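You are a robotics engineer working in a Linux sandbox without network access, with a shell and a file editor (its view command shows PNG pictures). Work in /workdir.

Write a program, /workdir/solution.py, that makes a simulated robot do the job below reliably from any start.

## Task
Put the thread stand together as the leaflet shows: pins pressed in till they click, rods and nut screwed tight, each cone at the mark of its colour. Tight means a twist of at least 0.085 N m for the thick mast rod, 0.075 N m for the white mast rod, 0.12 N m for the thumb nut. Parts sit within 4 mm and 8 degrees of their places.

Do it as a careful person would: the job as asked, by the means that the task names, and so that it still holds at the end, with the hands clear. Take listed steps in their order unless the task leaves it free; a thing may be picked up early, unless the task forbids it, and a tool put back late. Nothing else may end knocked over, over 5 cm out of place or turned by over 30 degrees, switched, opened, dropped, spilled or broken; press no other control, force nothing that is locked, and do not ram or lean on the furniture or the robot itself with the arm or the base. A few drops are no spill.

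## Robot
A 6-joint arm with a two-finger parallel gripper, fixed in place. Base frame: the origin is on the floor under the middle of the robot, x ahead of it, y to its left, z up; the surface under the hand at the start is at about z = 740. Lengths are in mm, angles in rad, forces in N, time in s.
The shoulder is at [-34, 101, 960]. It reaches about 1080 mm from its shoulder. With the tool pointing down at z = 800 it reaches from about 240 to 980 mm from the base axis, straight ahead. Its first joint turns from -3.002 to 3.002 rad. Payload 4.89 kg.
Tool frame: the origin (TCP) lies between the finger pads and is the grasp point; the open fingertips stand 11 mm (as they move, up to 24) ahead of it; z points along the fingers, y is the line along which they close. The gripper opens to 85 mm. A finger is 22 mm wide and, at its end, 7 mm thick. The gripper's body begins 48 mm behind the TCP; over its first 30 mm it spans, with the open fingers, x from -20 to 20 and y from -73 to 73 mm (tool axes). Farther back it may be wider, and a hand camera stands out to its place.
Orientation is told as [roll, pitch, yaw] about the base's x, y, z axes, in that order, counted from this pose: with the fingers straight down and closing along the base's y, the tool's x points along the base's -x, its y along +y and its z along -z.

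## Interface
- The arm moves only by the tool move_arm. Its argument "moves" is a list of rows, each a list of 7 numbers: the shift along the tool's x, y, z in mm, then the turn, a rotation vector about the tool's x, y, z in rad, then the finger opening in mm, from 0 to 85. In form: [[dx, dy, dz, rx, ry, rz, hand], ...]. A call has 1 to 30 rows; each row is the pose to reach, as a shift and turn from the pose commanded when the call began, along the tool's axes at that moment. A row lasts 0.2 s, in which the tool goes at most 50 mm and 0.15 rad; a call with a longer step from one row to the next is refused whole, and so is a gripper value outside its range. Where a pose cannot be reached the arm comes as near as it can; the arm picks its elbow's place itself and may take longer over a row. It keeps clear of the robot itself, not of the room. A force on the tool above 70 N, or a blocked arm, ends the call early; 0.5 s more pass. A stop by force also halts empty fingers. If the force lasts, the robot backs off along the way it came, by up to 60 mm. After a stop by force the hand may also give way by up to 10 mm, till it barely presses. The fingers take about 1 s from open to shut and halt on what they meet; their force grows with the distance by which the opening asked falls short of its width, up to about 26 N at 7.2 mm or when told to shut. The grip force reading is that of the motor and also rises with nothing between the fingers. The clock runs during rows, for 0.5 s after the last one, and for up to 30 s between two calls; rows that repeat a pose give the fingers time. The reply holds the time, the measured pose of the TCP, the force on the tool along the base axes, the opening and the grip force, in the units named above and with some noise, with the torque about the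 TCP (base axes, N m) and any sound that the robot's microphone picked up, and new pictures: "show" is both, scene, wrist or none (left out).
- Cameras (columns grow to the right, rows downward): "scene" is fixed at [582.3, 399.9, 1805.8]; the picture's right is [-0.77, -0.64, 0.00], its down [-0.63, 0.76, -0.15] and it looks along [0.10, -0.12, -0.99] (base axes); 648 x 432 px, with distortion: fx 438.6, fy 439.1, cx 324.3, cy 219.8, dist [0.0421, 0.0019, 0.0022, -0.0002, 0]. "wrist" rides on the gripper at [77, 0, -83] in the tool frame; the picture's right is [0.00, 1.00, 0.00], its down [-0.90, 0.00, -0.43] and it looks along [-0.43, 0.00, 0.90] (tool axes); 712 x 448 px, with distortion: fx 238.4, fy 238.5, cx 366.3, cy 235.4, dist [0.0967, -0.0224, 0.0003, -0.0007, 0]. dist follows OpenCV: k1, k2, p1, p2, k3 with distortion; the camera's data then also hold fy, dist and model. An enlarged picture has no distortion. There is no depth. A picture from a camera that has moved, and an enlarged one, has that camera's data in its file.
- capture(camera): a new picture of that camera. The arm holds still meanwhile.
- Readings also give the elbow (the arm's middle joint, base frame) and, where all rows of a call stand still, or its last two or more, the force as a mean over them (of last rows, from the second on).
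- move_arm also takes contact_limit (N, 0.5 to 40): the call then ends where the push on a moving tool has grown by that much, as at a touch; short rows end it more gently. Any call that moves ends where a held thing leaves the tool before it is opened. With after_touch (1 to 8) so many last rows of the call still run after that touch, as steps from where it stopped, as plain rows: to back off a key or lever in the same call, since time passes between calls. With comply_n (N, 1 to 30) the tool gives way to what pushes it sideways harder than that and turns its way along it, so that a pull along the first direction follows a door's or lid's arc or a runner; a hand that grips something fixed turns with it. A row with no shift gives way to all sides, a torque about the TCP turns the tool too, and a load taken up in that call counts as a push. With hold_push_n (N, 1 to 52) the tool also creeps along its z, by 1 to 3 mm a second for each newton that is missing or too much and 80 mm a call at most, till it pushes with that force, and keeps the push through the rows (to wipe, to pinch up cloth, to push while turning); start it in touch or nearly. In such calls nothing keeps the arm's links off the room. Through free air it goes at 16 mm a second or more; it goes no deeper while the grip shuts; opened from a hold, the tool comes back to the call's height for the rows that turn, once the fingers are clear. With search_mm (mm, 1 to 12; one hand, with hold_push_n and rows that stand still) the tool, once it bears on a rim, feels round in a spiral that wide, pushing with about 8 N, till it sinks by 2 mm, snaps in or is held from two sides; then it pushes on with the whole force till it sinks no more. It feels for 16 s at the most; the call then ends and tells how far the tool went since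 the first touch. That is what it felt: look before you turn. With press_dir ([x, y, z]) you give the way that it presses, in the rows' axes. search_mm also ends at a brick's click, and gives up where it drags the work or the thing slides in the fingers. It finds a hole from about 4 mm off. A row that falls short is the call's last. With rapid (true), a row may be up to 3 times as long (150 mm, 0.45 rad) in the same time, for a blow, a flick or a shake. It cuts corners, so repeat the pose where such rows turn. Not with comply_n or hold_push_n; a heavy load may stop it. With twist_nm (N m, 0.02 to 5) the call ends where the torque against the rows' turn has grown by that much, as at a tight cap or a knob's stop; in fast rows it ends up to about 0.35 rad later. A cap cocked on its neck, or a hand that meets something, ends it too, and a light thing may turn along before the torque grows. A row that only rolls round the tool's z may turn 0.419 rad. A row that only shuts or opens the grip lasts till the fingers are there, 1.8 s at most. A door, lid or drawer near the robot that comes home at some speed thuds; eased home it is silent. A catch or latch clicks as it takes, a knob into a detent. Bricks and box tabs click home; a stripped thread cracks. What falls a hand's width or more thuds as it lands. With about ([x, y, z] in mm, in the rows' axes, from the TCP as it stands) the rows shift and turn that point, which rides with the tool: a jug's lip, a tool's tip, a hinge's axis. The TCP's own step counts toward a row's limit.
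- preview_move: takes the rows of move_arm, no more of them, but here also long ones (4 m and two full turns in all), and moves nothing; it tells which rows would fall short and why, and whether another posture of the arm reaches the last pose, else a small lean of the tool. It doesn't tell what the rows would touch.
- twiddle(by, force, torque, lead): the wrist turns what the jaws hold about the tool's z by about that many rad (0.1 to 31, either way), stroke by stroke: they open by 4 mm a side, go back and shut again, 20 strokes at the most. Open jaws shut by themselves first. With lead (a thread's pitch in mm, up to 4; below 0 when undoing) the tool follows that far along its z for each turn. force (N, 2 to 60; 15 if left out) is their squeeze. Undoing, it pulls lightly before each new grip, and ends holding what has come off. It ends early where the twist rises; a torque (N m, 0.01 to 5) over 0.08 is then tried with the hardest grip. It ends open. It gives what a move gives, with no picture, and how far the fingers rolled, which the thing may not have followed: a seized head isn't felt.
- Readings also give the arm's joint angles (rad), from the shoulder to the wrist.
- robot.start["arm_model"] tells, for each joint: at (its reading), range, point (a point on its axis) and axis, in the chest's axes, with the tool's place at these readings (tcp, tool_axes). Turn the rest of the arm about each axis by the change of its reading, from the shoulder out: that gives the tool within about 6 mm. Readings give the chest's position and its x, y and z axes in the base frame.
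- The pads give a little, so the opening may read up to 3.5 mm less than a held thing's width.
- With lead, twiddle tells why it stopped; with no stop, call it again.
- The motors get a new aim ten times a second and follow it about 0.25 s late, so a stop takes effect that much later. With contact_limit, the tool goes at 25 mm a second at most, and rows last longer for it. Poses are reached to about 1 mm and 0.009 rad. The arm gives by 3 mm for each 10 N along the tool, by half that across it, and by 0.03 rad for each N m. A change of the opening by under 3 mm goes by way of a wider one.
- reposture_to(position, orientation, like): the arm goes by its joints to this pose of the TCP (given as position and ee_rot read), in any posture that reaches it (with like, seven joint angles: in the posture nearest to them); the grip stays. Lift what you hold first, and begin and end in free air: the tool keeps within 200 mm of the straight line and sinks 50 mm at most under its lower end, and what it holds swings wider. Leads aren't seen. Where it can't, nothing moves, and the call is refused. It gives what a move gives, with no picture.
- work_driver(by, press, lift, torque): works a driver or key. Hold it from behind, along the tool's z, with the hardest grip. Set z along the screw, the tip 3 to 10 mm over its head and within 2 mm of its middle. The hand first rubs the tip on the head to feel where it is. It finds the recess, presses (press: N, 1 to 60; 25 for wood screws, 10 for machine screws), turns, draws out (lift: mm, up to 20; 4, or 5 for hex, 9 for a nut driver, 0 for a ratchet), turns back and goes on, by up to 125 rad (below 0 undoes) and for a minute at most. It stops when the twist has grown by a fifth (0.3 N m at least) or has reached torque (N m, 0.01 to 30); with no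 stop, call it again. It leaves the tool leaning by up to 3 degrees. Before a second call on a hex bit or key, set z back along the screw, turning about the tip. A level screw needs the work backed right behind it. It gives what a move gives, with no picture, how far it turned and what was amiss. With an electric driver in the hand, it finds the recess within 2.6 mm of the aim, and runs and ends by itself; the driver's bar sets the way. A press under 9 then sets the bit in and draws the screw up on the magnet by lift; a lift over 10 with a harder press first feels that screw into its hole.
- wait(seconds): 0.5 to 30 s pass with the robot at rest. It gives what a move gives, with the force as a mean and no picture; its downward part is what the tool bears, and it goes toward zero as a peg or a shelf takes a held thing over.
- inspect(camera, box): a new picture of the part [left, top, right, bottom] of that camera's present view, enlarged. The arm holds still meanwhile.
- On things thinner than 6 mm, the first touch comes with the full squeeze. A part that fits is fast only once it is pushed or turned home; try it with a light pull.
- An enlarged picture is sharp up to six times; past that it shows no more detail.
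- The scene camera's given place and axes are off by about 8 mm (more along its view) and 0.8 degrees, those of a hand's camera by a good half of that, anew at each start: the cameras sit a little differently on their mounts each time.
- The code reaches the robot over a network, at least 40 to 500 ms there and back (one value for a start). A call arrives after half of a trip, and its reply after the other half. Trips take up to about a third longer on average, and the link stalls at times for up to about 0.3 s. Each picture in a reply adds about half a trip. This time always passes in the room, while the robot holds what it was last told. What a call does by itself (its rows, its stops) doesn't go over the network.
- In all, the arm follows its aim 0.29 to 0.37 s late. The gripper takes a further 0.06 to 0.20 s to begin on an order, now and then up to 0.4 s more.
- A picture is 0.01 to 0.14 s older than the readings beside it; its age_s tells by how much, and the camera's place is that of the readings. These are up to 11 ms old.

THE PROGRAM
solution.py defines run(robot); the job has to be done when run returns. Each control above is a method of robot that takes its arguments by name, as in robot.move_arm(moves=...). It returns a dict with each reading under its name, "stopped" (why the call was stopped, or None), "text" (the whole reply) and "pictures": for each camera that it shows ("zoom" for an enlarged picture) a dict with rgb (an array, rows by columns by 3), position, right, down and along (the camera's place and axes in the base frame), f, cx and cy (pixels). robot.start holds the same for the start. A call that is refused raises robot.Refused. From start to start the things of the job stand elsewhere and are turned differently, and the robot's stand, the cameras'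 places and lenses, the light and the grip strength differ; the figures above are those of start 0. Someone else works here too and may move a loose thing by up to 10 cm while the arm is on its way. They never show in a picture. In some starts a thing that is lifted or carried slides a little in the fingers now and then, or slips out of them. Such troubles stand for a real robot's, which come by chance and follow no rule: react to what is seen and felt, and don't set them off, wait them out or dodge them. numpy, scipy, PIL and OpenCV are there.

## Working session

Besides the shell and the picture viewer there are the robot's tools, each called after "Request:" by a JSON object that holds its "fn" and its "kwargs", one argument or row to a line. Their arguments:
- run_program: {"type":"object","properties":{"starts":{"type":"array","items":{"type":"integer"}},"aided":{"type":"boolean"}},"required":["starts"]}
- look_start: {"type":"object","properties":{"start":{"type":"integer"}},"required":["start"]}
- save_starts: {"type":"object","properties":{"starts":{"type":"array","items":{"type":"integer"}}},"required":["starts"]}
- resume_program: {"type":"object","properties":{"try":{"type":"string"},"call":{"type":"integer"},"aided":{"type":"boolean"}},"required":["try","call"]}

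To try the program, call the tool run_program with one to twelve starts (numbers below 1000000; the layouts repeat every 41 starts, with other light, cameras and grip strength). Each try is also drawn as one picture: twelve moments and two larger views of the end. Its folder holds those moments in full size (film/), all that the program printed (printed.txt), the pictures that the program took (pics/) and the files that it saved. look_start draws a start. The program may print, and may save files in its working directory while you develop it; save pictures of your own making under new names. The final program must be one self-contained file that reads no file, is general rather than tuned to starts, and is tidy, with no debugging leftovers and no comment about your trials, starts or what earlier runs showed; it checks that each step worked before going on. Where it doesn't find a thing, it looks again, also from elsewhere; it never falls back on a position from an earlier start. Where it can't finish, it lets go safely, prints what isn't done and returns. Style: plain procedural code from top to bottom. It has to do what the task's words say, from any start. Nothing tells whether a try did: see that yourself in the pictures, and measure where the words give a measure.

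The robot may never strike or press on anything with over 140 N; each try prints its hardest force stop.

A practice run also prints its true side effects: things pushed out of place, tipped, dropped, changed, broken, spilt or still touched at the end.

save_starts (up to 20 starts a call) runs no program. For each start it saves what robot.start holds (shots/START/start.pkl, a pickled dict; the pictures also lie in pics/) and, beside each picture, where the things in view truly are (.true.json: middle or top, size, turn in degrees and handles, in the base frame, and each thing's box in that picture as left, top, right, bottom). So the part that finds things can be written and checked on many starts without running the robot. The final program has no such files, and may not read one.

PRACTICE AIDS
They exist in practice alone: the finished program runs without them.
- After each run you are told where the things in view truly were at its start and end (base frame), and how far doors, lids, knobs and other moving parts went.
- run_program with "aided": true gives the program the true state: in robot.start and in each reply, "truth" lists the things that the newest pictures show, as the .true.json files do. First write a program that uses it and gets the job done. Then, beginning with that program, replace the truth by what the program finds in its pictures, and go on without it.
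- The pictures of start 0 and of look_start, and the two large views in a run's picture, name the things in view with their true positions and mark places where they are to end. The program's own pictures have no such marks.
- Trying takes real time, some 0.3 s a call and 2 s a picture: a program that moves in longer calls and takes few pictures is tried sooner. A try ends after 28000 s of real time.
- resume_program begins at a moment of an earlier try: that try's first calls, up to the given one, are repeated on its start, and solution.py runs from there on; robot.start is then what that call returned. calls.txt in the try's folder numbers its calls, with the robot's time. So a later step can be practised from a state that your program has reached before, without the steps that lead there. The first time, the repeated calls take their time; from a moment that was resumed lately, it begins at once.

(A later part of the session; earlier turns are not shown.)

```bash
cd /workdir && cat src/35_things.py src/40_calibrate.py
```

```text
# ---------------------------------------------------------------- things and their outlines

COLOURS = ("red", "green", "blue")
SOCKET_RADIUS, DOT_RADIUS, BASE_HEIGHT = 52.0, 84.0, 16.0
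RACK_HOLES = [(-100.0, "pin"), (-55.0, "pin"), (-10.0, "pin"), (45.0, "thick rod"), (100.0, "white rod")]
RACK_FLOOR = 5.0
TABLE_HEIGHT, WALL_GAP, LEAFLET_HEIGHT = 740.0, 22.0, 270.0
THIRDS = np.arange(3) * 2 * np.pi / 3


def make_shape(slices, rims, lines=(), bulk=(), stretch=0.0):
    """A turned shape. Slices are [bottom, top, bottom radius, top radius]; rims are level circles
    [x, y, height, radius]; lines are straight edges; bulk is further room that the thing takes."""
    return SimpleNamespace(slices=np.array(slices, float), rims=rims, lines=lines, stretch=stretch,
                           bulk=np.array([*slices, *bulk], float), height=max(row[1] for row in slices))


BASE_MARKS = [(*(distance * heading(angle))[:2], BASE_HEIGHT, radius) for angle in THIRDS
              for distance, radius in ((SOCKET_RADIUS, 12.3), (DOT_RADIUS, 5.0))]
SHAPES = {
    "base": make_shape([[0, 14, 92, 92], [14, 16, 92, 90], [16, 28, 3, 3]], [(0, 0, 14, 92), *BASE_MARKS]),
    "rack": make_shape([[0, 20, 25, 25]], [], stretch=110.0, lines=[
        [(-125, side, 18), (125, side, 18)] for side in (-25, 25)] + [
        [(end, -25, 18), (end, 25, 18)] for end in (-125, 125)]),
    "pin": make_shape([[0, 68, 4, 4], [68, 70, 4, 2.5]], [(0, 0, 1.5, 4), (0, 0, 68, 4), (0, 0, 70, 2.5)]),
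    "thick rod": make_shape([[0, 85, 9, 9], [85, 97, 3, 3]], [(0, 0, 0.5, 9), (0, 0, 84.5, 8.8), (0, 0, 97, 2)]),
    "white rod": make_shape([[0, 75, 8, 8], [75, 96, 3, 3]], [(0, 0, 0.5, 8), (0, 0, 74.5, 8), (0, 0, 96, 2)]),
    "holder": make_shape([[0, 9, 15.8, 15.4], [9, 31, 15.4, 12.1], [31, 36, 12.1, 9.6]],
                         [(0, 0, 0.5, 15.8), (0, 0, 36, 9.6), (0, 0, 36, 6), (0, 0, 34.3, 4.4)]),
    "cone": make_shape([[0, 11, 26, 25.2], [11, 76, 25.2, 19.6], [76, 79, 19.6, 18], [79, 85, 12.2, 11.7]],
                       [(0, 0, 0.5, 26), (0, 0, 11.3, 25.2), (0, 0, 79, 18), (0, 0, 80, 12.2), (0, 0, 85, 11.6),
                        (0, 0, 85, 8.4)]),
    "ring": make_shape([[0, 12, 12.5, 12.5]], [(0, 0, 12, 12.4), (0, 0, 12, 3.5), (0, 0, 6, 44.6), (0, 0, 6, 47)],
                       lines=[[distance * heading(angle) + side * heading(angle + np.pi / 2) + 6 * UP
                               for distance in (15, 43)] for angle in THIRDS for side in (-1.1, 1.1)],
                       bulk=[[4, 8, 57, 57]]),
    "nut": make_shape([[0, 5, 10.5, 10.5], [5, 16, 13.3, 13.3]], [(0, 0, 5, 13.3), (0, 0, 15.5, 13), (0, 0, 16, 3.4)]),
}


def turned(yaw):
    return Rotation.from_rotvec(yaw * UP).as_matrix()


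class Thing:
    """A thing stands on its foot and points along the last of its axes.
    Its place is "unseen", "loose", "held", "seated" (on the stand) or "done"."""

    def __init__(self, kind, foot, axes=np.eye(3), colour=None, place="loose"):
        self.kind, self.colour, self.shape = kind, colour, SHAPES[kind]
        self.name = f"{colour} {kind}" if colour else kind
        self.foot, self.axes, self.place = np.array(foot, float), np.array(axes), place


def point_on(thing, height):
    return thing.foot + height * thing.axes[:, 2]


def gaps_to(thing, points, slices):
    """Distances from the points to these slices of a thing; below zero inside."""
    local = (points - thing.foot) @ thing.axes
    spread = np.hypot(np.maximum(np.abs(local[..., 0]) - thing.shape.stretch, 0), local[..., 1])
    gaps = np.inf
    for bottom, top, bottom_radius, top_radius in slices:
        beside = spread - np.interp(local[..., 2], (bottom, top), (bottom_radius, top_radius))
        beyond = np.maximum(bottom - local[..., 2], local[..., 2] - top)
        gaps = np.minimum(gaps, np.hypot(np.maximum(beside, 0), np.maximum(beyond, 0))
                          + np.minimum(np.maximum(beside, beyond), 0))
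    return gaps


def in_base_frame(thing, outline):
    return np.hstack([thing.foot + outline[:, :3] @ thing.axes.T, outline[:, 3:] @ thing.axes.T])


def circle_outline(rim, spacing):
    x, y, height, radius = rim
    angles = np.linspace(0, 2 * np.pi, int(np.clip(2 * np.pi * radius / spacing, 16, 72)), endpoint=False)
    c, s = np.cos(angles), np.sin(angles)
    return np.column_stack([x + radius * c, y + radius * s, np.full_like(c, height), -s, c, 0 * c])


def outline_of(thing, view, spacing=2.0):
    """Rows of a point and a tangent, in the base frame, along the thing's edges as the camera sees them."""
    eye = (view.centre - thing.foot) @ thing.axes
    lines = list(thing.shape.lines)
    for bottom, top, bottom_radius, top_radius in thing.shape.slices:
        level = bottom_radius + (top_radius - bottom_radius) * (eye[2] - bottom) / (top - bottom)
        if not thing.shape.stretch and abs(level) < 0.95 * np.hypot(*eye[:2]):
            for side in (-1, 1):
                way = heading(bearing(eye) + side * np.arccos(level / np.hypot(*eye[:2])))
                lines.append([bottom_radius * way + bottom * UP, top_radius * way + top * UP])
    rows = [circle_outline(rim, spacing) for rim in thing.shape.rims]
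    for start, end in np.array(lines, float).reshape(-1, 2, 3):
        seen = np.linalg.norm(np.cross(end - start, eye - start)) / np.linalg.norm(eye - start)
        count = int(np.clip(seen / spacing, 1, 40))
        points = start + np.outer((np.arange(count) + 0.5) / count, end - start)
        rows.append(np.hstack([points, np.tile((end - start) / np.linalg.norm(end - start), (count, 1))]))
    return in_base_frame(thing, np.vstack(rows))


def behind_hand(view, points):
    """Which of the points the fingers and their links hide from the hand camera."""
    tcp, axes, opening = view.hand
    sight = points - view.centre
    lengths = np.linalg.norm(sight, axis=1)[:, None]
    rays = view.centre + sight[:, None] * np.minimum(np.arange(60, 150, 1.5) / lengths, 1)[..., None]
    x, y, z = np.moveaxis((rays - tcp) @ axes, -1, 0)
    out, back = np.abs(y) - opening / 2, fingertip_lead(opening) - z
    return (((np.abs(x) < 12) & (out > -0.5) & (out < 9) & (back > -1))
            | ((np.abs(x) < 10) & (out > 0) & (out < 15) & (back > 18))
            | ((np.abs(x) < 18) & (out > np.minimum(-0.5, (44 - back) * opening / 85)) & (back > 36)
               & (out < 1.1 * back - 29) & (np.abs(y) < 74))
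            | ((np.abs(x) < 22) & (np.abs(y) < 70) & (z < -52))).any(axis=1)


def visible_part(outline, view, things):
    """The outline's rows that are in the picture and hidden neither by the things nor by the hand."""
    outline = outline[in_picture(view, project(view, outline[:, :3]), 4)]
    sight = view.centre - outline[:, :3]
    sight /= np.linalg.norm(sight, axis=1)[:, None]
    rays = outline[:, None, :3] + sight[:, None] * np.geomspace(1.5, 200, 56)[:, None]
    hidden = behind_hand(view, outline[:, :3]) if view.hand else np.zeros(len(outline), bool)
    for thing in things:
        if len(outline) and np.linalg.norm(thing.foot - outline[0, :3]) < 350:
            hidden |= (gaps_to(thing, rays, thing.shape.slices) < -0.35).any(axis=1)
    return outline[~hidden]


def edge_map(view, blur):
    """Per pixel, the colour gradients' structure tensor, scaled so that a faint edge gives about one."""
    if blur not in view.edges:
        mix = np.float32([[1.3, -1.3, 0], [0, -1.3, 1.3], [1 / 3, 1 / 3, 1 / 3]])
        tones = cv2.GaussianBlur(view.rgb.astype(np.float32) @ mix.T, (0, 0), blur)
        faint = (cv2.GaussianBlur(tones[..., 2], (0, 0), 5 * blur)[..., None] + 12) * np.float32(0.014 / blur)
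        across, down = (cv2.Sobel(tones, cv2.CV_32F, *order, scale=0.125) / faint for order in ((1, 0), (0, 1)))
        view.edges[blur] = np.stack([(a * b).sum(axis=-1) for a, b in
                                     ((across, across), (across, down), (down, down))], axis=-1)
    return view.edges[blur]


def edge_strength(edges, pixels, normals):
    """How much the colour changes along the normals at these pixels, less its change across them."""
    xx, xy, yy = np.moveaxis(sample(edges, pixels), -1, 0)
    nx, ny = normals[..., 0], normals[..., 1]
    along = xx * nx * nx + 2 * xy * nx * ny + yy * ny * ny
    return np.sqrt(np.maximum(along - 2 * (xx + yy - along), 0))


def displaced(outline, pivot, motion):
    turn = Rotation.from_rotvec(motion[3:]).as_matrix()
    return np.hstack([pivot + (outline[:, :3] - pivot) @ turn.T + motion[:3], outline[:, 3:] @ turn.T])


def outline_in_picture(view, outline):
    pixels = project(view, outline[:, :3])
    tangents = project(view, outline[:, :3] + 0.2 * outline[:, 3:]) - pixels
    return pixels, tangents[:, ::-1] * [1, -1] / (np.linalg.norm(tangents, axis=1)[:, None] + 1e-9)


def fit_outline(view, outline, pivot, freedoms):
    """Move an outline onto the picture's edges. Each freedom is a shift and a turn about the pivot, as
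    large as it may be. Returns the motion found and the share of the outline that lies on an edge."""
    if len(outline) < 10:
        return np.zeros(6), 0.0
    freedoms = np.array(freedoms, float)
    pixel = np.median(np.linalg.norm(outline[:, :3] - view.centre, axis=1)) / view.focal[0]
    grain = float(np.clip(np.round(view.focal[0] / view.native_focal * 0.3, 1), 0.8, 1.6))
    few = outline[::-(-len(outline) // 120)]
    sweeps = freedoms[:2, None, :3] + np.cross(freedoms[:2, None, 3:], few[:, :3] - pivot)
    reach = np.linalg.norm(sweeps, axis=2).max(axis=1)
    coarse = max(grain, 0.5 * np.round(max(0.5, reach.max() / 40) / pixel / 0.5))
    steps = [np.linspace(-1, 1, 2 * int(np.ceil(size / (coarse * pixel))) + 1) for size in reach]
    trials = np.stack(np.meshgrid(*steps), axis=-1).reshape(-1, 2)
    pixels = project(view, few[:, :3] + np.tensordot(trials, sweeps, 1))
    strength = edge_strength(edge_map(view, coarse), pixels, outline_in_picture(view, few)[1])
    amounts = np.zeros(len(freedoms))
    amounts[:2] = trials[np.argmax((strength / (strength + 1.5)).mean(axis=1) - 0.02 * (trials ** 2).sum(axis=1))]
    tolerance = max(0.45 / pixel, grain)
    for span in (4.0, 2.5, 1.5, 1.5):
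        pixels, normals = outline_in_picture(view, displaced(outline, pivot, amounts @ freedoms))
        offsets = np.linspace(-span, span, 25) * tolerance
        strength = edge_strength(edge_map(view, grain), pixels[:, None] + offsets[:, None] * normals[:, None],
                                 normals[:, None])
        left, middle, right = strength[:, :-2], strength[:, 1:-1], strength[:, 2:]
        merit = middle / (middle + 1.5) * ((middle > left) & (middle >= right))
        best = np.argmax(merit * np.exp(-(offsets[1:-1] / span / tolerance) ** 2), axis=1)
        left, middle, right, merit = (a[np.arange(len(best)), best] for a in (left, middle, right, merit))
        found = offsets[best + 1] + (offsets[1] - offsets[0]) * np.clip(
            (right - left) / (4 * middle - 2 * left - 2 * right + 1e-9), -0.5, 0.5)
        for _ in range(3):
            def misses(values):
                moved = project(view, displaced(outline, pivot, values @ freedoms)[:, :3])
                return (np.sum((moved - pixels) * normals, axis=1) - found) / tolerance
            miss = misses(amounts)
            slopes = np.column_stack([(misses(amounts + 1e-3 * unit) - miss) / 1e-3 for unit in np.eye(len(amounts))])
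            weights = merit / (1 + (1.2 * miss / span) ** 2)
            amounts -= np.linalg.solve(slopes.T @ (weights[:, None] * slopes) + 2 * np.eye(len(amounts)),
                                       slopes.T @ (weights * miss) + 2 * amounts)
    return amounts @ freedoms, float(np.mean((np.abs(misses(amounts)) < 1) * np.clip(merit / 0.5, 0, 1)))


def level_freedoms(reach, turn=0.0):
    return [[reach, 0, 0, 0, 0, 0], [0, reach, 0, 0, 0, 0], [0, 0, 0, 0, 0, turn]]


def fit_things(view, things, freedoms, others=(), pivot=None):
    """Move things as one body onto their edges in the picture. Returns the share of edges found."""
    pivot = things[0].foot.copy() if pivot is None else pivot
    outline = visible_part(np.vstack([outline_of(thing, view) for thing in things]), view, [*things, *others])
    motion, quality = fit_outline(view, outline, pivot, freedoms)
    turn = Rotation.from_rotvec(motion[3:]).as_matrix()
    for thing in things:
        thing.foot, thing.axes = pivot + turn @ (thing.foot - pivot) + motion[:3], turn @ thing.axes
    return quality


def solve_mount(views, base):
    """The hand camera's error on its mount and the base's true place, from views of the base's marks.
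    Returns the mount, and how far the marks then miss, in mm; the base is moved."""
    values = np.array([0, 0, 0, 0, 0, 0, *base.foot, bearing(base.axes[:, 0])])
    for reach in (25.0, 5.0):
        sightings = []
        for raw in views:
            view = make_view(raw.given, values[:6], {"f": raw.native_focal}, raw.hand)
            view.edges = raw.edges
            seen = Thing("base", values[6:9], turned(values[9]))
            for size in (reach, 5.0):
                fit_things(view, [seen], level_freedoms(size, 0.05) + [[0, 0, 12, 0, 0, 0]])
            for mark in BASE_MARKS:
                middle = seen.foot + seen.axes @ mark[:3]
                outline = visible_part(in_base_frame(seen, circle_outline(mark, 1.0)), view, [])
                motion, quality = fit_outline(view, outline, middle, level_freedoms(3.0))
                if quality > 0.6 and len(outline) > 4 * mark[3]:
                    sightings.append((raw.given, mark[:3], project(view, middle + motion[:3])))
        if len(sightings) < 15:
            return values[:6], np.inf

        def misses(trial):
            rows = [trial[:6] / [60, 60, 60, 0.1, 0.1, 0.1]]
            for picture, mark, pixel in sightings:
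                view, point = make_view(picture, trial[:6]), trial[6:9] + turned(trial[9]) @ mark
                rows.append((project(view, point) - pixel) / view.focal * np.linalg.norm(point - view.centre))
            return np.concatenate(rows)
        solution = least_squares(misses, values, loss="soft_l1", f_scale=0.15, x_scale="jac")
        values = solution.x
    base.foot, base.axes = values[6:9], turned(values[9])
    return values[:6], float(np.percentile(np.abs(solution.fun[6:]), 80))
```

```bash
cd /workdir && cat src/45_find.py src/50_clear.py
```

```text
# ---------------------------------------------------------------- finding things

# Log colours against the wood's: red over green, blue over green, and the tolerance.
TINTS = {"red": (0.92, 0.2, 0.36), "green": (-0.71, -0.2, 0.3), "blue": (-0.49, 0.85, 0.27), "wood": (0, 0, 0.1),
         "white": (-0.13, 0.2, 0.075), "steel": (-0.13, 0.32, 0.16), "black": (-0.1, 0.3, 0.22)}
SURE_MATCH, TABLE_REACH = 0.5, 620.0


def likeness(view, points, tint):
    """From 0 to 1, how much the picture shows this tint at the points."""
    if view.tones is None:
        view.tones = log_colours(cv2.GaussianBlur(view.rgb, (0, 0), 0.9))
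    pixels = project(view, points)
    tones = sample(view.tones, pixels) - view.wood
    alike = np.clip(1.5 - np.linalg.norm(tones[..., :2] - TINTS[tint][:2], axis=-1) / TINTS[tint][2], 0, 1)
    light = tones[..., 2]
    shade = {"black": -0.55 - light, "white": light + 0.45, "steel": light + 1.05}.get(tint, light + 2.2)
    return (alike * np.clip(shade / 0.3, 0, 1) * in_picture(view, pixels)).astype(np.float32)


def best_spots(grid, scores, apart, count):
    peaks = np.flatnonzero((scores == ndimage.maximum_filter(scores, apart)) & (scores > 0.03))
    return grid.reshape(-1, 3)[peaks[np.argsort(-scores.ravel()[peaks])[:count]]]


def ring_kernel(bands, cell):
    """A kernel that adds up the means over rings [inner radius, outer radius, weight]."""
    radii = np.linalg.norm(level_grid((0, 0, 0), max(band[1] for band in bands), cell), axis=-1)
    masks = [(radii >= inner) & (radii <= outer) for inner, outer, _ in bands]
    return sum(band[2] * mask / mask.sum() for band, mask in zip(bands, masks)).astype(np.float32)


def find_base(view, middle, half, table):
    """The base, found as a white disc with its three colours in their places, or None."""
    grid = level_grid([*middle[:2], table + BASE_HEIGHT], half, 3.0)
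    scores = cv2.filter2D(likeness(view, grid, "white"), -1, ring_kernel([(0, 88, 1), (98, 116, -1)], 3.0))
    yaws = np.radians(np.arange(0, 360, 2.0))
    found = []
    for spot in best_spots(grid, scores, 25, 4):
        base = Thing("base", spot - BASE_HEIGHT * UP)
        rim = visible_part(in_base_frame(base, circle_outline(base.shape.rims[0], 3.0)), view, [])
        base.foot += fit_outline(view, rim, base.foot, level_freedoms(25) + [[0, 0, 12, 0, 0, 0]])[0][:3]
        marks = 0
        for colour, third in zip(COLOURS, THIRDS):
            ways = np.stack([heading(yaw + third) for yaw in yaws])
            points = point_on(base, BASE_HEIGHT) + ways[:, None] * np.array([42, 62, 82, 84, 86])[:, None]
            marks = marks + likeness(view, points, colour).mean(axis=1) / 3
        marks = ndimage.gaussian_filter1d(marks, 1.0, mode="wrap")
        base.axes = turned(yaws[np.argmax(marks)])
        quality = fit_things(view, [base], level_freedoms(5, 0.05) + [[0, 0, 12, 0, 0, 0]])
        found.append((marks.max() + quality, base))
    score, base = max(found, key=lambda pair: pair[0], default=(0, None))
    return base if score > 0.75 else None


def spoke_yaw(view, middle):
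    yaws = np.radians(np.arange(0, 120, 2.0))
    ways = np.stack([heading(yaw + third) for yaw in yaws for third in THIRDS])
    points = middle + 6 * UP + ways[:, None] * np.linspace(18, 40, 12)[:, None]
    return yaws[np.argmax(likeness(view, points, "steel").reshape(len(yaws), -1).mean(axis=1))]


def find_standing(view, kind, colour, middle, half, floor):
    """Things of a kind that may stand at this height within a square, each with its match, best first."""
    shape = SHAPES[kind]
    radius = shape.slices[:, 2].max()
    tint, height, bands = {
        "cone": (colour, 45, [(0, 22, 1), (48, 60, -0.5)]),
        "holder": ("black", 18, [(0, 13, 1), (24, 32, -0.7)]),
        "nut": ("black", 11, [(0, 11, 1), (19, 27, -0.7)]),
        "ring": ("steel", 7, [(0, 11, 0.4), (44, 48, 1), (20, 38, -0.7), (58, 64, -0.7)]),
    }.get(kind, ("steel", shape.slices[0, 1], [(0, radius, 1), (radius + 5, radius + 12, -0.7)]))
    grid = level_grid([*middle[:2], floor + height], half, 2.0)
    scores = cv2.filter2D(likeness(view, grid, tint), -1, ring_kernel(bands, 2.0))
    found = []
    for spot in best_spots(grid, scores, 15, 14 if tint == "black" else 5):
        thing = Thing(kind, spot - height * UP, colour=colour)
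        if kind == "ring":
            thing.axes = turned(spoke_yaw(view, thing.foot))
        for reach in (radius * 0.6 + 3, 3.0):
            quality = fit_things(view, [thing], level_freedoms(reach, 0.1 if kind == "ring" else 0))
        found.append((quality, thing))
    return sorted(found, key=lambda pair: -pair[0])


def rack_parts(rack):
    return [Thing(kind, rack.foot + rack.axes @ [offset, 0, RACK_FLOOR]) for offset, kind in RACK_HOLES]


def find_rack(view, middle, half, table, allowed):
    """The pin block, found by the row of steel tops that stand in it, or None."""
    cell, tops = 2.0, {}
    for kind in ("pin", "thick rod", "white rod"):
        _, height, radius, _ = SHAPES[kind].slices[0]
        grid = level_grid([*middle[:2], table + RACK_FLOOR + height], half, cell)
        kernel = ring_kernel([(0, radius - 1, 1), (radius + 4, radius + 12, -1)], cell)
        tops[kind] = cv2.dilate(np.clip(cv2.filter2D(likeness(view, grid, "steel"), -1, kernel), 0, 0.5), np.ones((3, 3)))
    yaws = np.radians(np.arange(0, 360, 2.0))
    best, best_yaw = np.zeros(grid.shape[:2], np.float32), np.zeros(grid.shape[:2])
    for yaw in yaws:
        row = np.array([np.roll(tops[kind], np.round(-offset / cell * heading(yaw)[1::-1]).astype(int), (0, 1))
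                        for offset, kind in RACK_HOLES])
        scores = row.mean(axis=0) + row.min(axis=0)
        best_yaw[scores > best] = yaw
        best = np.maximum(best, scores)
    found = []
    for spot in best_spots(grid, best, 15, 12):
        row, column = np.round((spot - grid[0, 0])[1::-1] / cell).astype(int)
        rack = Thing("rack", [*spot[:2], table], turned(best_yaw[row, column]))
        if allowed(rack.foot):
            found.append((fit_things(view, [rack, *rack_parts(rack)], level_freedoms(5, 0.03)), rack))
    quality, rack = max(found, key=lambda pair: pair[0], default=(0, None))
    return rack if quality > 0.35 else None


def polygon_sides(grid, mask, shortest):
    """The long sides of a mask's convex hull: start, end and outward normal."""
    hull = cv2.approxPolyDP(cv2.convexHull(cv2.findNonZero(mask.astype(np.uint8))), 2.5, True)[:, 0]
    corners = grid[hull[:, 1], hull[:, 0]]
    for start, end in zip(corners, np.roll(corners, -1, axis=0)):
        if np.linalg.norm(end - start) > shortest:
            normal = heading(bearing(end - start) + np.pi / 2)
            yield start, end, normal * np.sign(normal @ (start - corners.mean(axis=0)))


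def map_room(job, view):
    """Note the table's top, its bare spots, and the walls and leaflets as sets of planes."""
    grid = level_grid([*job.base.foot[:2], job.table], 750, 4.0)
    wood = ndimage.binary_opening(likeness(view, grid, "wood") > 0.5, iterations=2)
    patches = ndimage.label(wood)[0]
    wood = patches == np.argmax(np.bincount(patches[wood]))
    inland = ndimage.distance_transform_edt(ndimage.binary_closing(wood, iterations=1)) * 4.0
    job.bare_spots = grid[::4, ::4][inland[::4, ::4] > 45]
    job.barriers, job.table_sides = [], []
    for start, end, normal in polygon_sides(grid, wood, 60):
        beyond = np.linspace(start, end, 20) + 45 * normal
        seen = in_picture(view, project(view, beyond), 6)
        if seen.mean() > 0.5 and likeness(view, beyond[seen], "white").mean() < 0.3:
            job.table_sides.append([*normal, -normal @ start])
            if np.linalg.norm(end - start) > 250 and normal @ (start - SHOULDER) > 350:
                job.barriers.append(np.array([[*-normal, normal @ start + WALL_GAP]]))
    paper = (likeness(view, grid, "white") > 0.5) & (np.linalg.norm(grid - job.base.foot, axis=-1) > 110)
    sheets, count = ndimage.label(ndimage.binary_opening(ndimage.binary_fill_holes(
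        ndimage.binary_closing(paper, iterations=2)), iterations=3))
    for sheet in (sheets == label for label in range(1, count + 1)):
        sides = [(np.linalg.norm(end - start) * normal @ heading(bearing(job.base.foot - (start + end) / 2)),
                  start, end, normal) for start, end, normal in polygon_sides(grid, sheet, 60)
                 if likeness(view, np.linspace(start, end, 20) + 20 * normal, "wood").mean() > 0.5]
        if sheet.sum() > 400 and sides:
            _, start, end, normal = max(sides, key=lambda side: side[0])
            along, face = heading(bearing(end - start)), 0.81 * normal + 0.59 * UP
            front = grid[sheet & ((grid - start) @ normal > -25)] @ along
            if all(np.dot(side[:3], start + end) / 2 + side[3] < -40 for side in job.table_sides):
                job.barriers.append(np.array([
                    [*face, -face @ start - 4], [*along, -front.max() - 4], [*-along, front.min() - 4],
                    [*normal, -normal @ start], [*UP, -job.table - LEAFLET_HEIGHT]]))


def barrier_gaps(barriers, points):
    """How far the points are from the nearest wall or leaflet, at the least."""
    return np.min([np.full(points.shape[:-1], 1e3)] + [(points @ planes[:, :3].T + planes[:, 3]).max(axis=-1)
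                                                       for planes in barriers], axis=0)


def on_table(job, point):
    return (all(np.dot(side[:3], point) + side[3] < 5 for side in job.table_sides)
            and barrier_gaps(job.barriers, np.array([*point[:2], job.table + 1])) > 5)


def overlaps(thing, others):
    return any(gaps_to(other, point_on(thing, thing.shape.height / 2), other.shape.bulk) < 3 for other in others)


def known_things(job, *but):
    return [thing for thing in job.things if thing.place != "unseen" and thing not in but]


def behind_arm(view, pose, points):
    """Which of the points the arm hides from the scene camera."""
    balls = arm_balls(pose, hand_balls(85))
    sight = (points - view.centre) / np.linalg.norm(points - view.centre, axis=1)[:, None]
    return (np.linalg.norm(np.cross(sight[:, None], balls[:, :3] - view.centre), axis=2) - balls[:, 3]).min(axis=1) < 15


def spot_rack(job, view):
    rack = find_rack(view, job.base.foot, TABLE_REACH, job.table,
                     lambda foot: on_table(job, foot) and np.linalg.norm(foot - job.base.foot) > 105)
    for seen in [rack, *rack_parts(rack)] if rack else []:
        note_sighting(job, seen)


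def note_sighting(job, seen):
    for thing in job.things:
        if thing.name == seen.name and thing.place == "unseen":
            thing.foot, thing.axes, thing.place = seen.foot, seen.axes, "loose"
            return


def likely_parts(job, view, middle, half):
    """What a picture of a square of the table may show of the parts whose place is not known, best first."""
    wanted = dict.fromkeys((thing.kind, thing.colour) for thing in job.things
                           if thing.place == "unseen" and thing.kind != "rack")
    racked = [kind for _, kind in RACK_HOLES]
    found = [pair for kind, colour in wanted
             for pair in find_standing(view, kind, colour, middle, half, job.table + RACK_FLOOR * (kind in racked))]
    for quality, seen in sorted(found, key=lambda pair: -pair[0]):
        if (quality > 0.35 and on_table(job, seen.foot) and not overlaps(seen, known_things(job))
                and any(thing.name == seen.name and thing.place == "unseen" for thing in job.things)):
            yield seen


def spot_from_above(job, view):
    for seen in likely_parts(job, view, job.base.foot, TABLE_REACH):
        if not behind_arm(view, view.arm_pose, seen.foot[None])[0]:
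            note_sighting(job, seen)


# ---------------------------------------------------------------- keeping clear

ROOMY, TIGHT, OVER_PARTS = 14.0, 3.0, 104.0


def moving_balls(job):
    """The balls of the hand and of what it holds, in tool axes."""
    if not job.held:
        return hand_balls(max(job.opening, job.width))
    hull = np.array([radius * heading(angle) + height * UP
                     for bottom, top, bottom_radius, top_radius in job.held.shape.bulk
                     for height, radius in np.linspace((bottom, bottom_radius), (top, top_radius), 3)
                     for angle in np.linspace(0, 2 * np.pi, 4 + int(radius / 3), endpoint=False)])
    return np.vstack([hand_balls(job.grip_width),
                      np.column_stack([job.grip_foot + hull @ job.grip_axes.T, np.zeros(len(hull))])])


def path_gaps(job, path, balls, things):
    """The least gaps to the table, the barriers and each thing along a path, or None if it is out of reach."""
    poses = [path[-1]]
    for start, end in zip(path, path[1:]):
        count = int(max(np.linalg.norm((end - start)[:3]) / 18, np.linalg.norm((end - start)[3:]) / 0.12)) + 1
        poses += list(np.linspace(start, end, count, endpoint=False))
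    if any(arm_links(pose) is None for pose in poses):
        return None
    placed = np.vstack([arm_balls(pose, balls) for pose in poses])
    points, radii = placed[:, :3], placed[:, 3]
    gaps = [(points[:, 2] - radii).min() - job.table, (barrier_gaps(job.barriers, points) - radii).min()]
    for thing in things:
        near = np.linalg.norm(points - thing.foot, axis=1) - radii < 170
        gaps.append((gaps_to(thing, points[near], thing.shape.bulk) - radii[near]).min(initial=1e3))
    return np.array(gaps)


def roomiest(job, options, balls, things):
    """Of pairs of a cost and a path, the path that costs least once narrow gaps are counted in, or None."""
    best, best_cost = None, np.inf
    for cost, path in sorted(options, key=lambda option: option[0]):
        gaps = path_gaps(job, path, balls, things) if cost < best_cost else None
        if gaps is not None and gaps[0] > 1 and gaps[1:].min() > TIGHT:
            cost += max(0.0, ROOMY - gaps[1:].min())
            if cost < best_cost:
                best, best_cost = path, cost
    return best


def relocated(pose, point):
    """The pose at another point, with the last joint turned no differently."""
    return np.array([*point, pose[3] + natural_yaw(point) - natural_yaw(pose), pose[4]])


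def within_reach(pose):
    """The pose, drawn toward the middle of the arm's range as far as that takes."""
    middle = [*(SHOULDER + 550 * heading(bearing(pose[:3] - SHOULDER)))[:2], pose[2]]
    trials = (relocated(pose, point) for point in np.linspace(pose[:3], middle, 80))
    return next((trial for trial in trials if arm_links(trial) is not None), pose)


def lifted(pose, balls, height):
    """The pose, raised till nothing that moves with the hand is lower than the height."""
    lowest = (pose[2] + balls[:, :3] @ tool_axes(pose)[2] - balls[:, 3]).min()
    return within_reach(shifted(pose, max(0.0, height - lowest) * UP))


def go(job, *waypoints, **options):
    stop = move(job, *waypoints, **options)
    if stop:
        raise Trouble("the hand met something on its way" if "force" in stop else f"the arm stopped: {stop}")


def go_gently(job, pose):
    """A slow move that ends at a touch, for wherever the hand is down among the things."""
    if np.abs((pose - job.pose) * [1, 1, 1, 100, 100]).max() > 1.0:
        go(job, pose, step=5.0, contact_limit=5)


def travel(job, goal):
    """Rise till the hand passes over the parts, cross over by a clear way and come down at the goal."""
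    balls, things = moving_balls(job), known_things(job, job.held)
    ends = [path_gaps(job, [pose], balls, things) for pose in (within_reach(job.pose), goal)]
    if ends[0] is None or ends[1] is None:
        raise Trouble("the place is out of reach")
    needed = np.minimum(np.minimum(*ends) - 1.5, ROOMY)
    hub = SHOULDER + 520 * heading(bearing(job.base.foot - SHOULDER))
    for extra, share in sorted(((extra, share) for extra in (0, 25, 50, 85, 125, 180) for share in (0, 0.15, 0.4, 1)),
                               key=lambda way: way[0] + 150 * way[1]):
        tops = [lifted(pose, balls, job.table + OVER_PARTS + extra) for pose in (job.pose, goal)]
        vias = [relocated(top, top[:3] + share * (hub - top[:3]) * [1, 1, 0]) for top in tops]
        gaps = path_gaps(job, [within_reach(job.pose), tops[0], *vias, tops[1], goal], balls, things)
        if gaps is not None and (gaps >= needed).all():
            go_gently(job, tops[0])
            for waypoint in (*vias, tops[1]):
                if np.abs((waypoint - job.pose) * [1, 1, 1, 100, 100]).max() > 1.0:
                    go(job, waypoint, step=35.0 if job.held else 45.0)
            return go_gently(job, goal)
    raise Trouble("there is no clear way for the arm")


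def park(job):
    """Swing the arm, drawn in and high, to where it hides least of the table from the scene camera."""
    view = make_view(job.robot.start["pictures"]["scene"], job.scene_mount)
    middle = unproject(view, view.middle, job.table)[0]
    spots = level_grid(middle, 450, 45).reshape(-1, 3)
    weights = np.exp(-np.sum((spots - middle) ** 2, axis=1) / 300.0 ** 2)
    poses = [drawn_in_pose(job, bearing(middle - SHOULDER) + angle) for angle in np.arange(-1.8, 1.81, 0.2)]
    swing_to(job, min((pose for pose in poses if arm_links(pose) is not None),
                      key=lambda pose: weights[behind_arm(view, pose, spots)].sum() + 0.1 * abs(pose[3] - job.pose[3])))
    return middle


def drawn_in_pose(job, angle):
    point = [*(SHOULDER + 430 * heading(angle))[:2], job.table + 300]
    return hand_pose(point, natural_yaw(point))


def swing_to(job, point):
    angles = np.linspace(bearing(job.tcp - SHOULDER), bearing(point[:3] - SHOULDER), 8)
    go(job, *(drawn_in_pose(job, angle) for angle in angles))
```

```bash
cd /workdir && cat src/55_look.py src/60_pick.py
```

```text
# ---------------------------------------------------------------- looking

def corners_of(thing, spare=8.0):
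    radius = thing.shape.bulk[:, 2].max() + spare
    return [thing.foot + thing.axes @ [x, y, z] for x in (-radius, radius) for y in (-radius, radius)
            for z in (0, thing.shape.height)]


def confirm(job, view, things, freedoms, pivot=None, least=SURE_MATCH):
    """Correct the things' pose by the picture, if it clearly shows them about there."""
    trials = [copy(thing) for thing in things]
    if fit_things(view, trials, freedoms, known_things(job, *things), pivot) < least:
        return False
    for thing, trial in zip(things, trials):
        thing.foot, thing.axes = trial.foot, trial.axes
    return True


def loose_freedoms(thing, reach):
    return level_freedoms(reach, 0.15 if thing.kind == "ring" else 0.0)


def in_plain_view(job, view, thing):
    line = np.array([[*point_on(thing, share * thing.shape.height), 0, 0, 1] for share in (0.35, 0.7, 1.0)])
    return len(visible_part(line, view, known_things(job, thing))) == 3


def shows_close_up(job, thing):
    """Whether an enlarged picture shows a loose part about where it is thought to be; corrects its place."""
    view = take_hand_picture(job, corners_of(thing))
    return all(confirm(job, view, [thing], loose_freedoms(thing, reach)) for reach in (9, 2))


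def refresh(job):
    """Check the loose parts near the hand in a new picture, and search it for those that are missing."""
    view = take_hand_picture(job)
    for thing in job.things:
        if (thing.place == "loose" and thing.kind != "rack" and np.hypot(*(thing.foot - job.tcp)[:2]) < 170
                and in_plain_view(job, view, thing) and not confirm(job, view, [thing], loose_freedoms(thing, 10))
                and not shows_close_up(job, thing)):
            thing.place = "unseen"
    for seen in likely_parts(job, view, job.tcp, 240):
        if in_plain_view(job, view, seen) and shows_close_up(job, seen):
            note_sighting(job, seen)


def pinpoint(job, thing):
    if thing.place == "unseen" or not shows_close_up(job, thing):
        thing.place = "unseen"
        raise Trouble(f"the {thing.name} is not where it was seen")


def stand_things(job):
    return [thing for thing in job.things if thing.place in ("seated", "done")]


def locate_stand(job):
    """Measure where the base stands, with all that is on it."""
    stand = stand_things(job)
    if confirm(job, take_hand_picture(job, corners_of(job.base, 0), 0), stand, level_freedoms(6, 0.04)):
        return
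    seen = find_base(take_hand_picture(job), job.base.foot, 220, job.table)
    if seen is None:
        raise Trouble("the base does not show in the picture")
    turn, pivot = seen.axes @ job.base.axes.T, job.base.foot
    for thing in stand:
        thing.foot, thing.axes = turn @ (thing.foot - pivot) + [*seen.foot[:2], job.table], turn @ thing.axes
    raise Trouble("the base has been moved")


def measure_grip(job, view):
    """Correct where the held part sits in the fingers. Returns whether the picture shows it."""
    thing, across = job.held, job.axes[:, 1]
    pivot = point_on(thing, (job.tcp + PAD_LEAD * job.axes[:, 2] - thing.foot) @ thing.axes[:, 2])
    freedoms = [[*12 * thing.axes[:, 2], 0, 0, 0], [0, 0, 0, *0.12 * across],
                [*1.5 * np.cross(thing.axes[:, 2], across), 0, 0, 0], [0, 0, 0, *0.15 * thing.axes[:, 2]]]
    found = confirm(job, view, [thing], freedoms if thing.kind == "ring" else freedoms[:3], pivot, 0.65)
    note_grip(job)
    return found


def view_from_above(job):
    middle = park(job)
    return take_scene_mosaic(job, [middle + 560 * heading(angle) for angle in np.linspace(0, 2 * np.pi, 25)])


def calibrate_hand_camera(job):
    """Look at the base from several sides; that gives the camera's place on the hand, and the base's."""
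    views = []
    for ahead, aside, height, yaw, tilt in ((0, 0, 190, 0, 0), (20, 0, 140, -1.9, 0), (-70, -30, 140, 0, 0.35),
                                            (0, 40, 140, 1.9, 0), (70, 0, 150, 0, -0.35)):
        yaw += natural_yaw(job.base.foot)
        travel(job, within_reach(hand_pose(job.base.foot + turned(yaw) @ [ahead, aside, height], yaw, tilt)))
        if not views:
            whole = take_hand_picture(job)
            whole.wood = job.hand_wood = wood_colour(whole.rgb)
            seen = find_base(whole, job.base.foot, 220, job.table)
            if seen is None:
                raise Trouble("the hand camera does not show the base")
            job.base.foot, job.base.axes = seen.foot, seen.axes
        views.append(take_hand_picture(job, corners_of(job.base, 0), 0))
    mount, miss = solve_mount(views, job.base)
    if miss > 0.5:
        raise Trouble("the hand camera's views of the base do not agree")
    job.mount, job.table = mount, job.base.foot[2]


def get_bearings(job):
    """Find the base, the walls and the parts, and line both cameras up with the arm."""
    view = view_from_above(job)
    seen = find_base(view, unproject(view, view.middle, job.table)[0], 560, job.table)
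    if seen is None:
        raise Trouble("the scene camera does not show the base")
    job.base.foot, job.base.axes, job.base.place = seen.foot.copy(), seen.axes, "done"
    map_room(job, view)
    swing_to(job, seen.foot)
    calibrate_hand_camera(job)
    error = job.base.foot - seen.foot
    job.scene_mount[:3] += error @ view.axes
    view.centre = view.centre + error
    map_room(job, view)
    spot_rack(job, view)
    spot_from_above(job, view)


def search(job, thing):
    """Look for a part round where it was last, then over the whole table."""
    last = thing.foot.copy()
    for yaw in (0.0, 2.1, -2.1):
        travel(job, within_reach(hand_pose([*last[:2], job.table + 230], natural_yaw(last) + yaw)))
        refresh(job)
        if thing.place == "loose":
            return
    travel(job, drawn_in_pose(job, bearing(job.base.foot - SHOULDER)))
    spot_from_above(job, view_from_above(job))
    swing_to(job, job.base.foot)
    if thing.place != "loose":
        raise Trouble(f"the {thing.name} is nowhere to be seen")


# ---------------------------------------------------------------- picking up and setting down

# Height of the point between the pads, the part's width there, and the opening to come down with.
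GRIPS = {"pin": (51, 8, 26), "thick rod": (55, 18, 38), "white rod": (49, 16, 36), "holder": (16, 31, 52),
         "cone": (56, 43.5, 68), "ring": (14, 25.5, 35), "nut": (15, 26.5, 46)}
PAD_LEAD = 12.0
YAWS = np.radians(np.arange(-160, 161, 10))
TILTS = np.arange(-7, 8) * 0.15


def grasp_pose(job, thing, yaw, tilt):
    height, width, _ = GRIPS[thing.kind]
    point = point_on(thing, height)
    if thing.kind == "ring":
        point = point + 6.5 * np.sign(np.cos(3 * (yaw - bearing(thing.axes[:, 0])))) * heading(yaw)
    tips_below = (fingertip_lead(width) - PAD_LEAD) * np.cos(tilt) + 11 * abs(np.sin(tilt))
    point[2] = max(point[2], job.table + 2 + tips_below)
    return hand_pose(point - PAD_LEAD * tool_axes([0, 0, 0, yaw, tilt])[:, 2], yaw, tilt)


def choose_grasp(job, thing):
    """The pose to look at a part from and the pose to grip it in, as upright and as clear as can be."""
    balls, middle = hand_balls(GRIPS[thing.kind][2]), natural_yaw(thing.foot)
    yaws = bearing(thing.axes[:, 0]) + np.arange(6) * np.pi / 3 if thing.kind == "ring" else middle + YAWS
    over = max(job.table + OVER_PARTS, point_on(thing, thing.shape.height)[2] + 16)
    grasps = [grasp_pose(job, thing, yaw, tilt) for yaw in yaws for tilt in TILTS]
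    options = [(12 * abs(pose[4]) + 0.8 * abs(pose[3] - middle), [lifted(pose, balls, over), pose])
               for pose in grasps if arm_links(pose) is not None]
    path = roomiest(job, options, balls, known_things(job, thing))
    if path is None:
        raise Trouble(f"there is no room to grip the {thing.name}")
    return path


def straddle(job, thing, grasp):
    """Come down till the open fingers are round the part."""
    over = lifted(grasp, moving_balls(job), point_on(thing, thing.shape.height)[2] + 8)
    if move(job, over, grasp, step=5.0, contact_limit=4) and job.tcp[2] > grasp[2] + 3:
        raise Trouble(f"the fingers met something on their way to the {thing.name}")


def pick_up(job, thing):
    _, width, opening = GRIPS[thing.kind]
    if thing.place == "unseen":
        search(job, thing)
    set_fingers(job, opening)
    look, grasp = choose_grasp(job, thing)
    for _ in range(4):
        travel(job, look)
        refresh(job)
        pinpoint(job, thing)
        look, grasp = choose_grasp(job, thing)
        if np.abs((look - job.pose) * [1, 1, 1, 30, 100]).max() < 12:
            break
    near = lifted(grasp, moving_balls(job), point_on(thing, thing.shape.height)[2] + 16)
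    if near[2] < job.pose[2] - 20:
        go_gently(job, near)
        pinpoint(job, thing)
    yaw = grasp[3] + (wrap(bearing(thing.axes[:, 0]) - grasp[3], np.pi / 3) if thing.kind == "ring" else 0)
    straddle(job, thing, grasp_pose(job, thing, yaw, grasp[4]))
    set_fingers(job, 0)
    if abs(job.width - width) > 4:
        set_fingers(job, opening)
        raise Trouble(f"the fingers did not shut on the {thing.name}")
    job.held, job.grip_width, thing.place = thing, job.width, "held"
    note_grip(job)
    go_gently(job, within_reach(shifted(job.pose, 25 * UP)))


def holding_pose(job, foot, yaw):
    """The hand's pose that has the held part upright on this foot."""
    axis = job.grip_axes[:, 2]
    tilt = np.arctan2(-axis[0], -axis[2])
    return np.array([*(foot - tool_axes([0, 0, 0, yaw, tilt]) @ job.grip_foot), yaw, tilt])


def rise_from(job, thing):
    go_gently(job, lifted(job.pose, moving_balls(job), point_on(thing, thing.shape.height)[2] + 20))


def let_go(job, place):
    """Open the fingers just clear of the part and rise till they are above it."""
    thing, job.held = job.held, None
    thing.place = place
    set_fingers(job, job.grip_width + (9 if thing.kind == "ring" else 14))
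    rise_from(job, thing)


def put_on_table(job):
    """Stand the held part on a bare spot, from where it can be gripped anew."""
    thing, others, balls = job.held, known_things(job, job.held), moving_balls(job)
    spots = [spot for spot in job.bare_spots if 400 < np.hypot(*(spot - SHOULDER)[:2]) < 850
             and barrier_gaps(job.barriers, spot) > 110
             and all(gaps_to(other, spot + 5 * UP, other.shape.bulk) > 85 for other in others)]
    spots = sorted(spots, key=lambda spot: np.linalg.norm(spot - thing.foot))[:60:5]
    options = [(rank + abs(yaw), [lifted(pose, balls, job.table + OVER_PARTS), pose])
               for rank, spot in enumerate(spots) for yaw in YAWS[::4]
               for pose in [holding_pose(job, spot + 6 * UP, natural_yaw(spot) + yaw)]]
    path = roomiest(job, options, balls, others)
    if path is None:
        raise Trouble(f"there is no room to put the {thing.name} down")
    travel(job, path[0])
    measure_grip(job, take_hand_picture(job, corners_of(thing)))
    spot = np.array([*thing.foot[:2], job.table])
    go_gently(job, holding_pose(job, spot + 15 * UP, job.pose[3]))
    move(job, shifted(job.pose, -40 * UP), step=2.0, contact_limit=2.5)
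    thing.foot, thing.axes = np.array([*thing.foot[:2], job.table]), turned(bearing(thing.axes[:, 0]))
    let_go(job, "loose")
```

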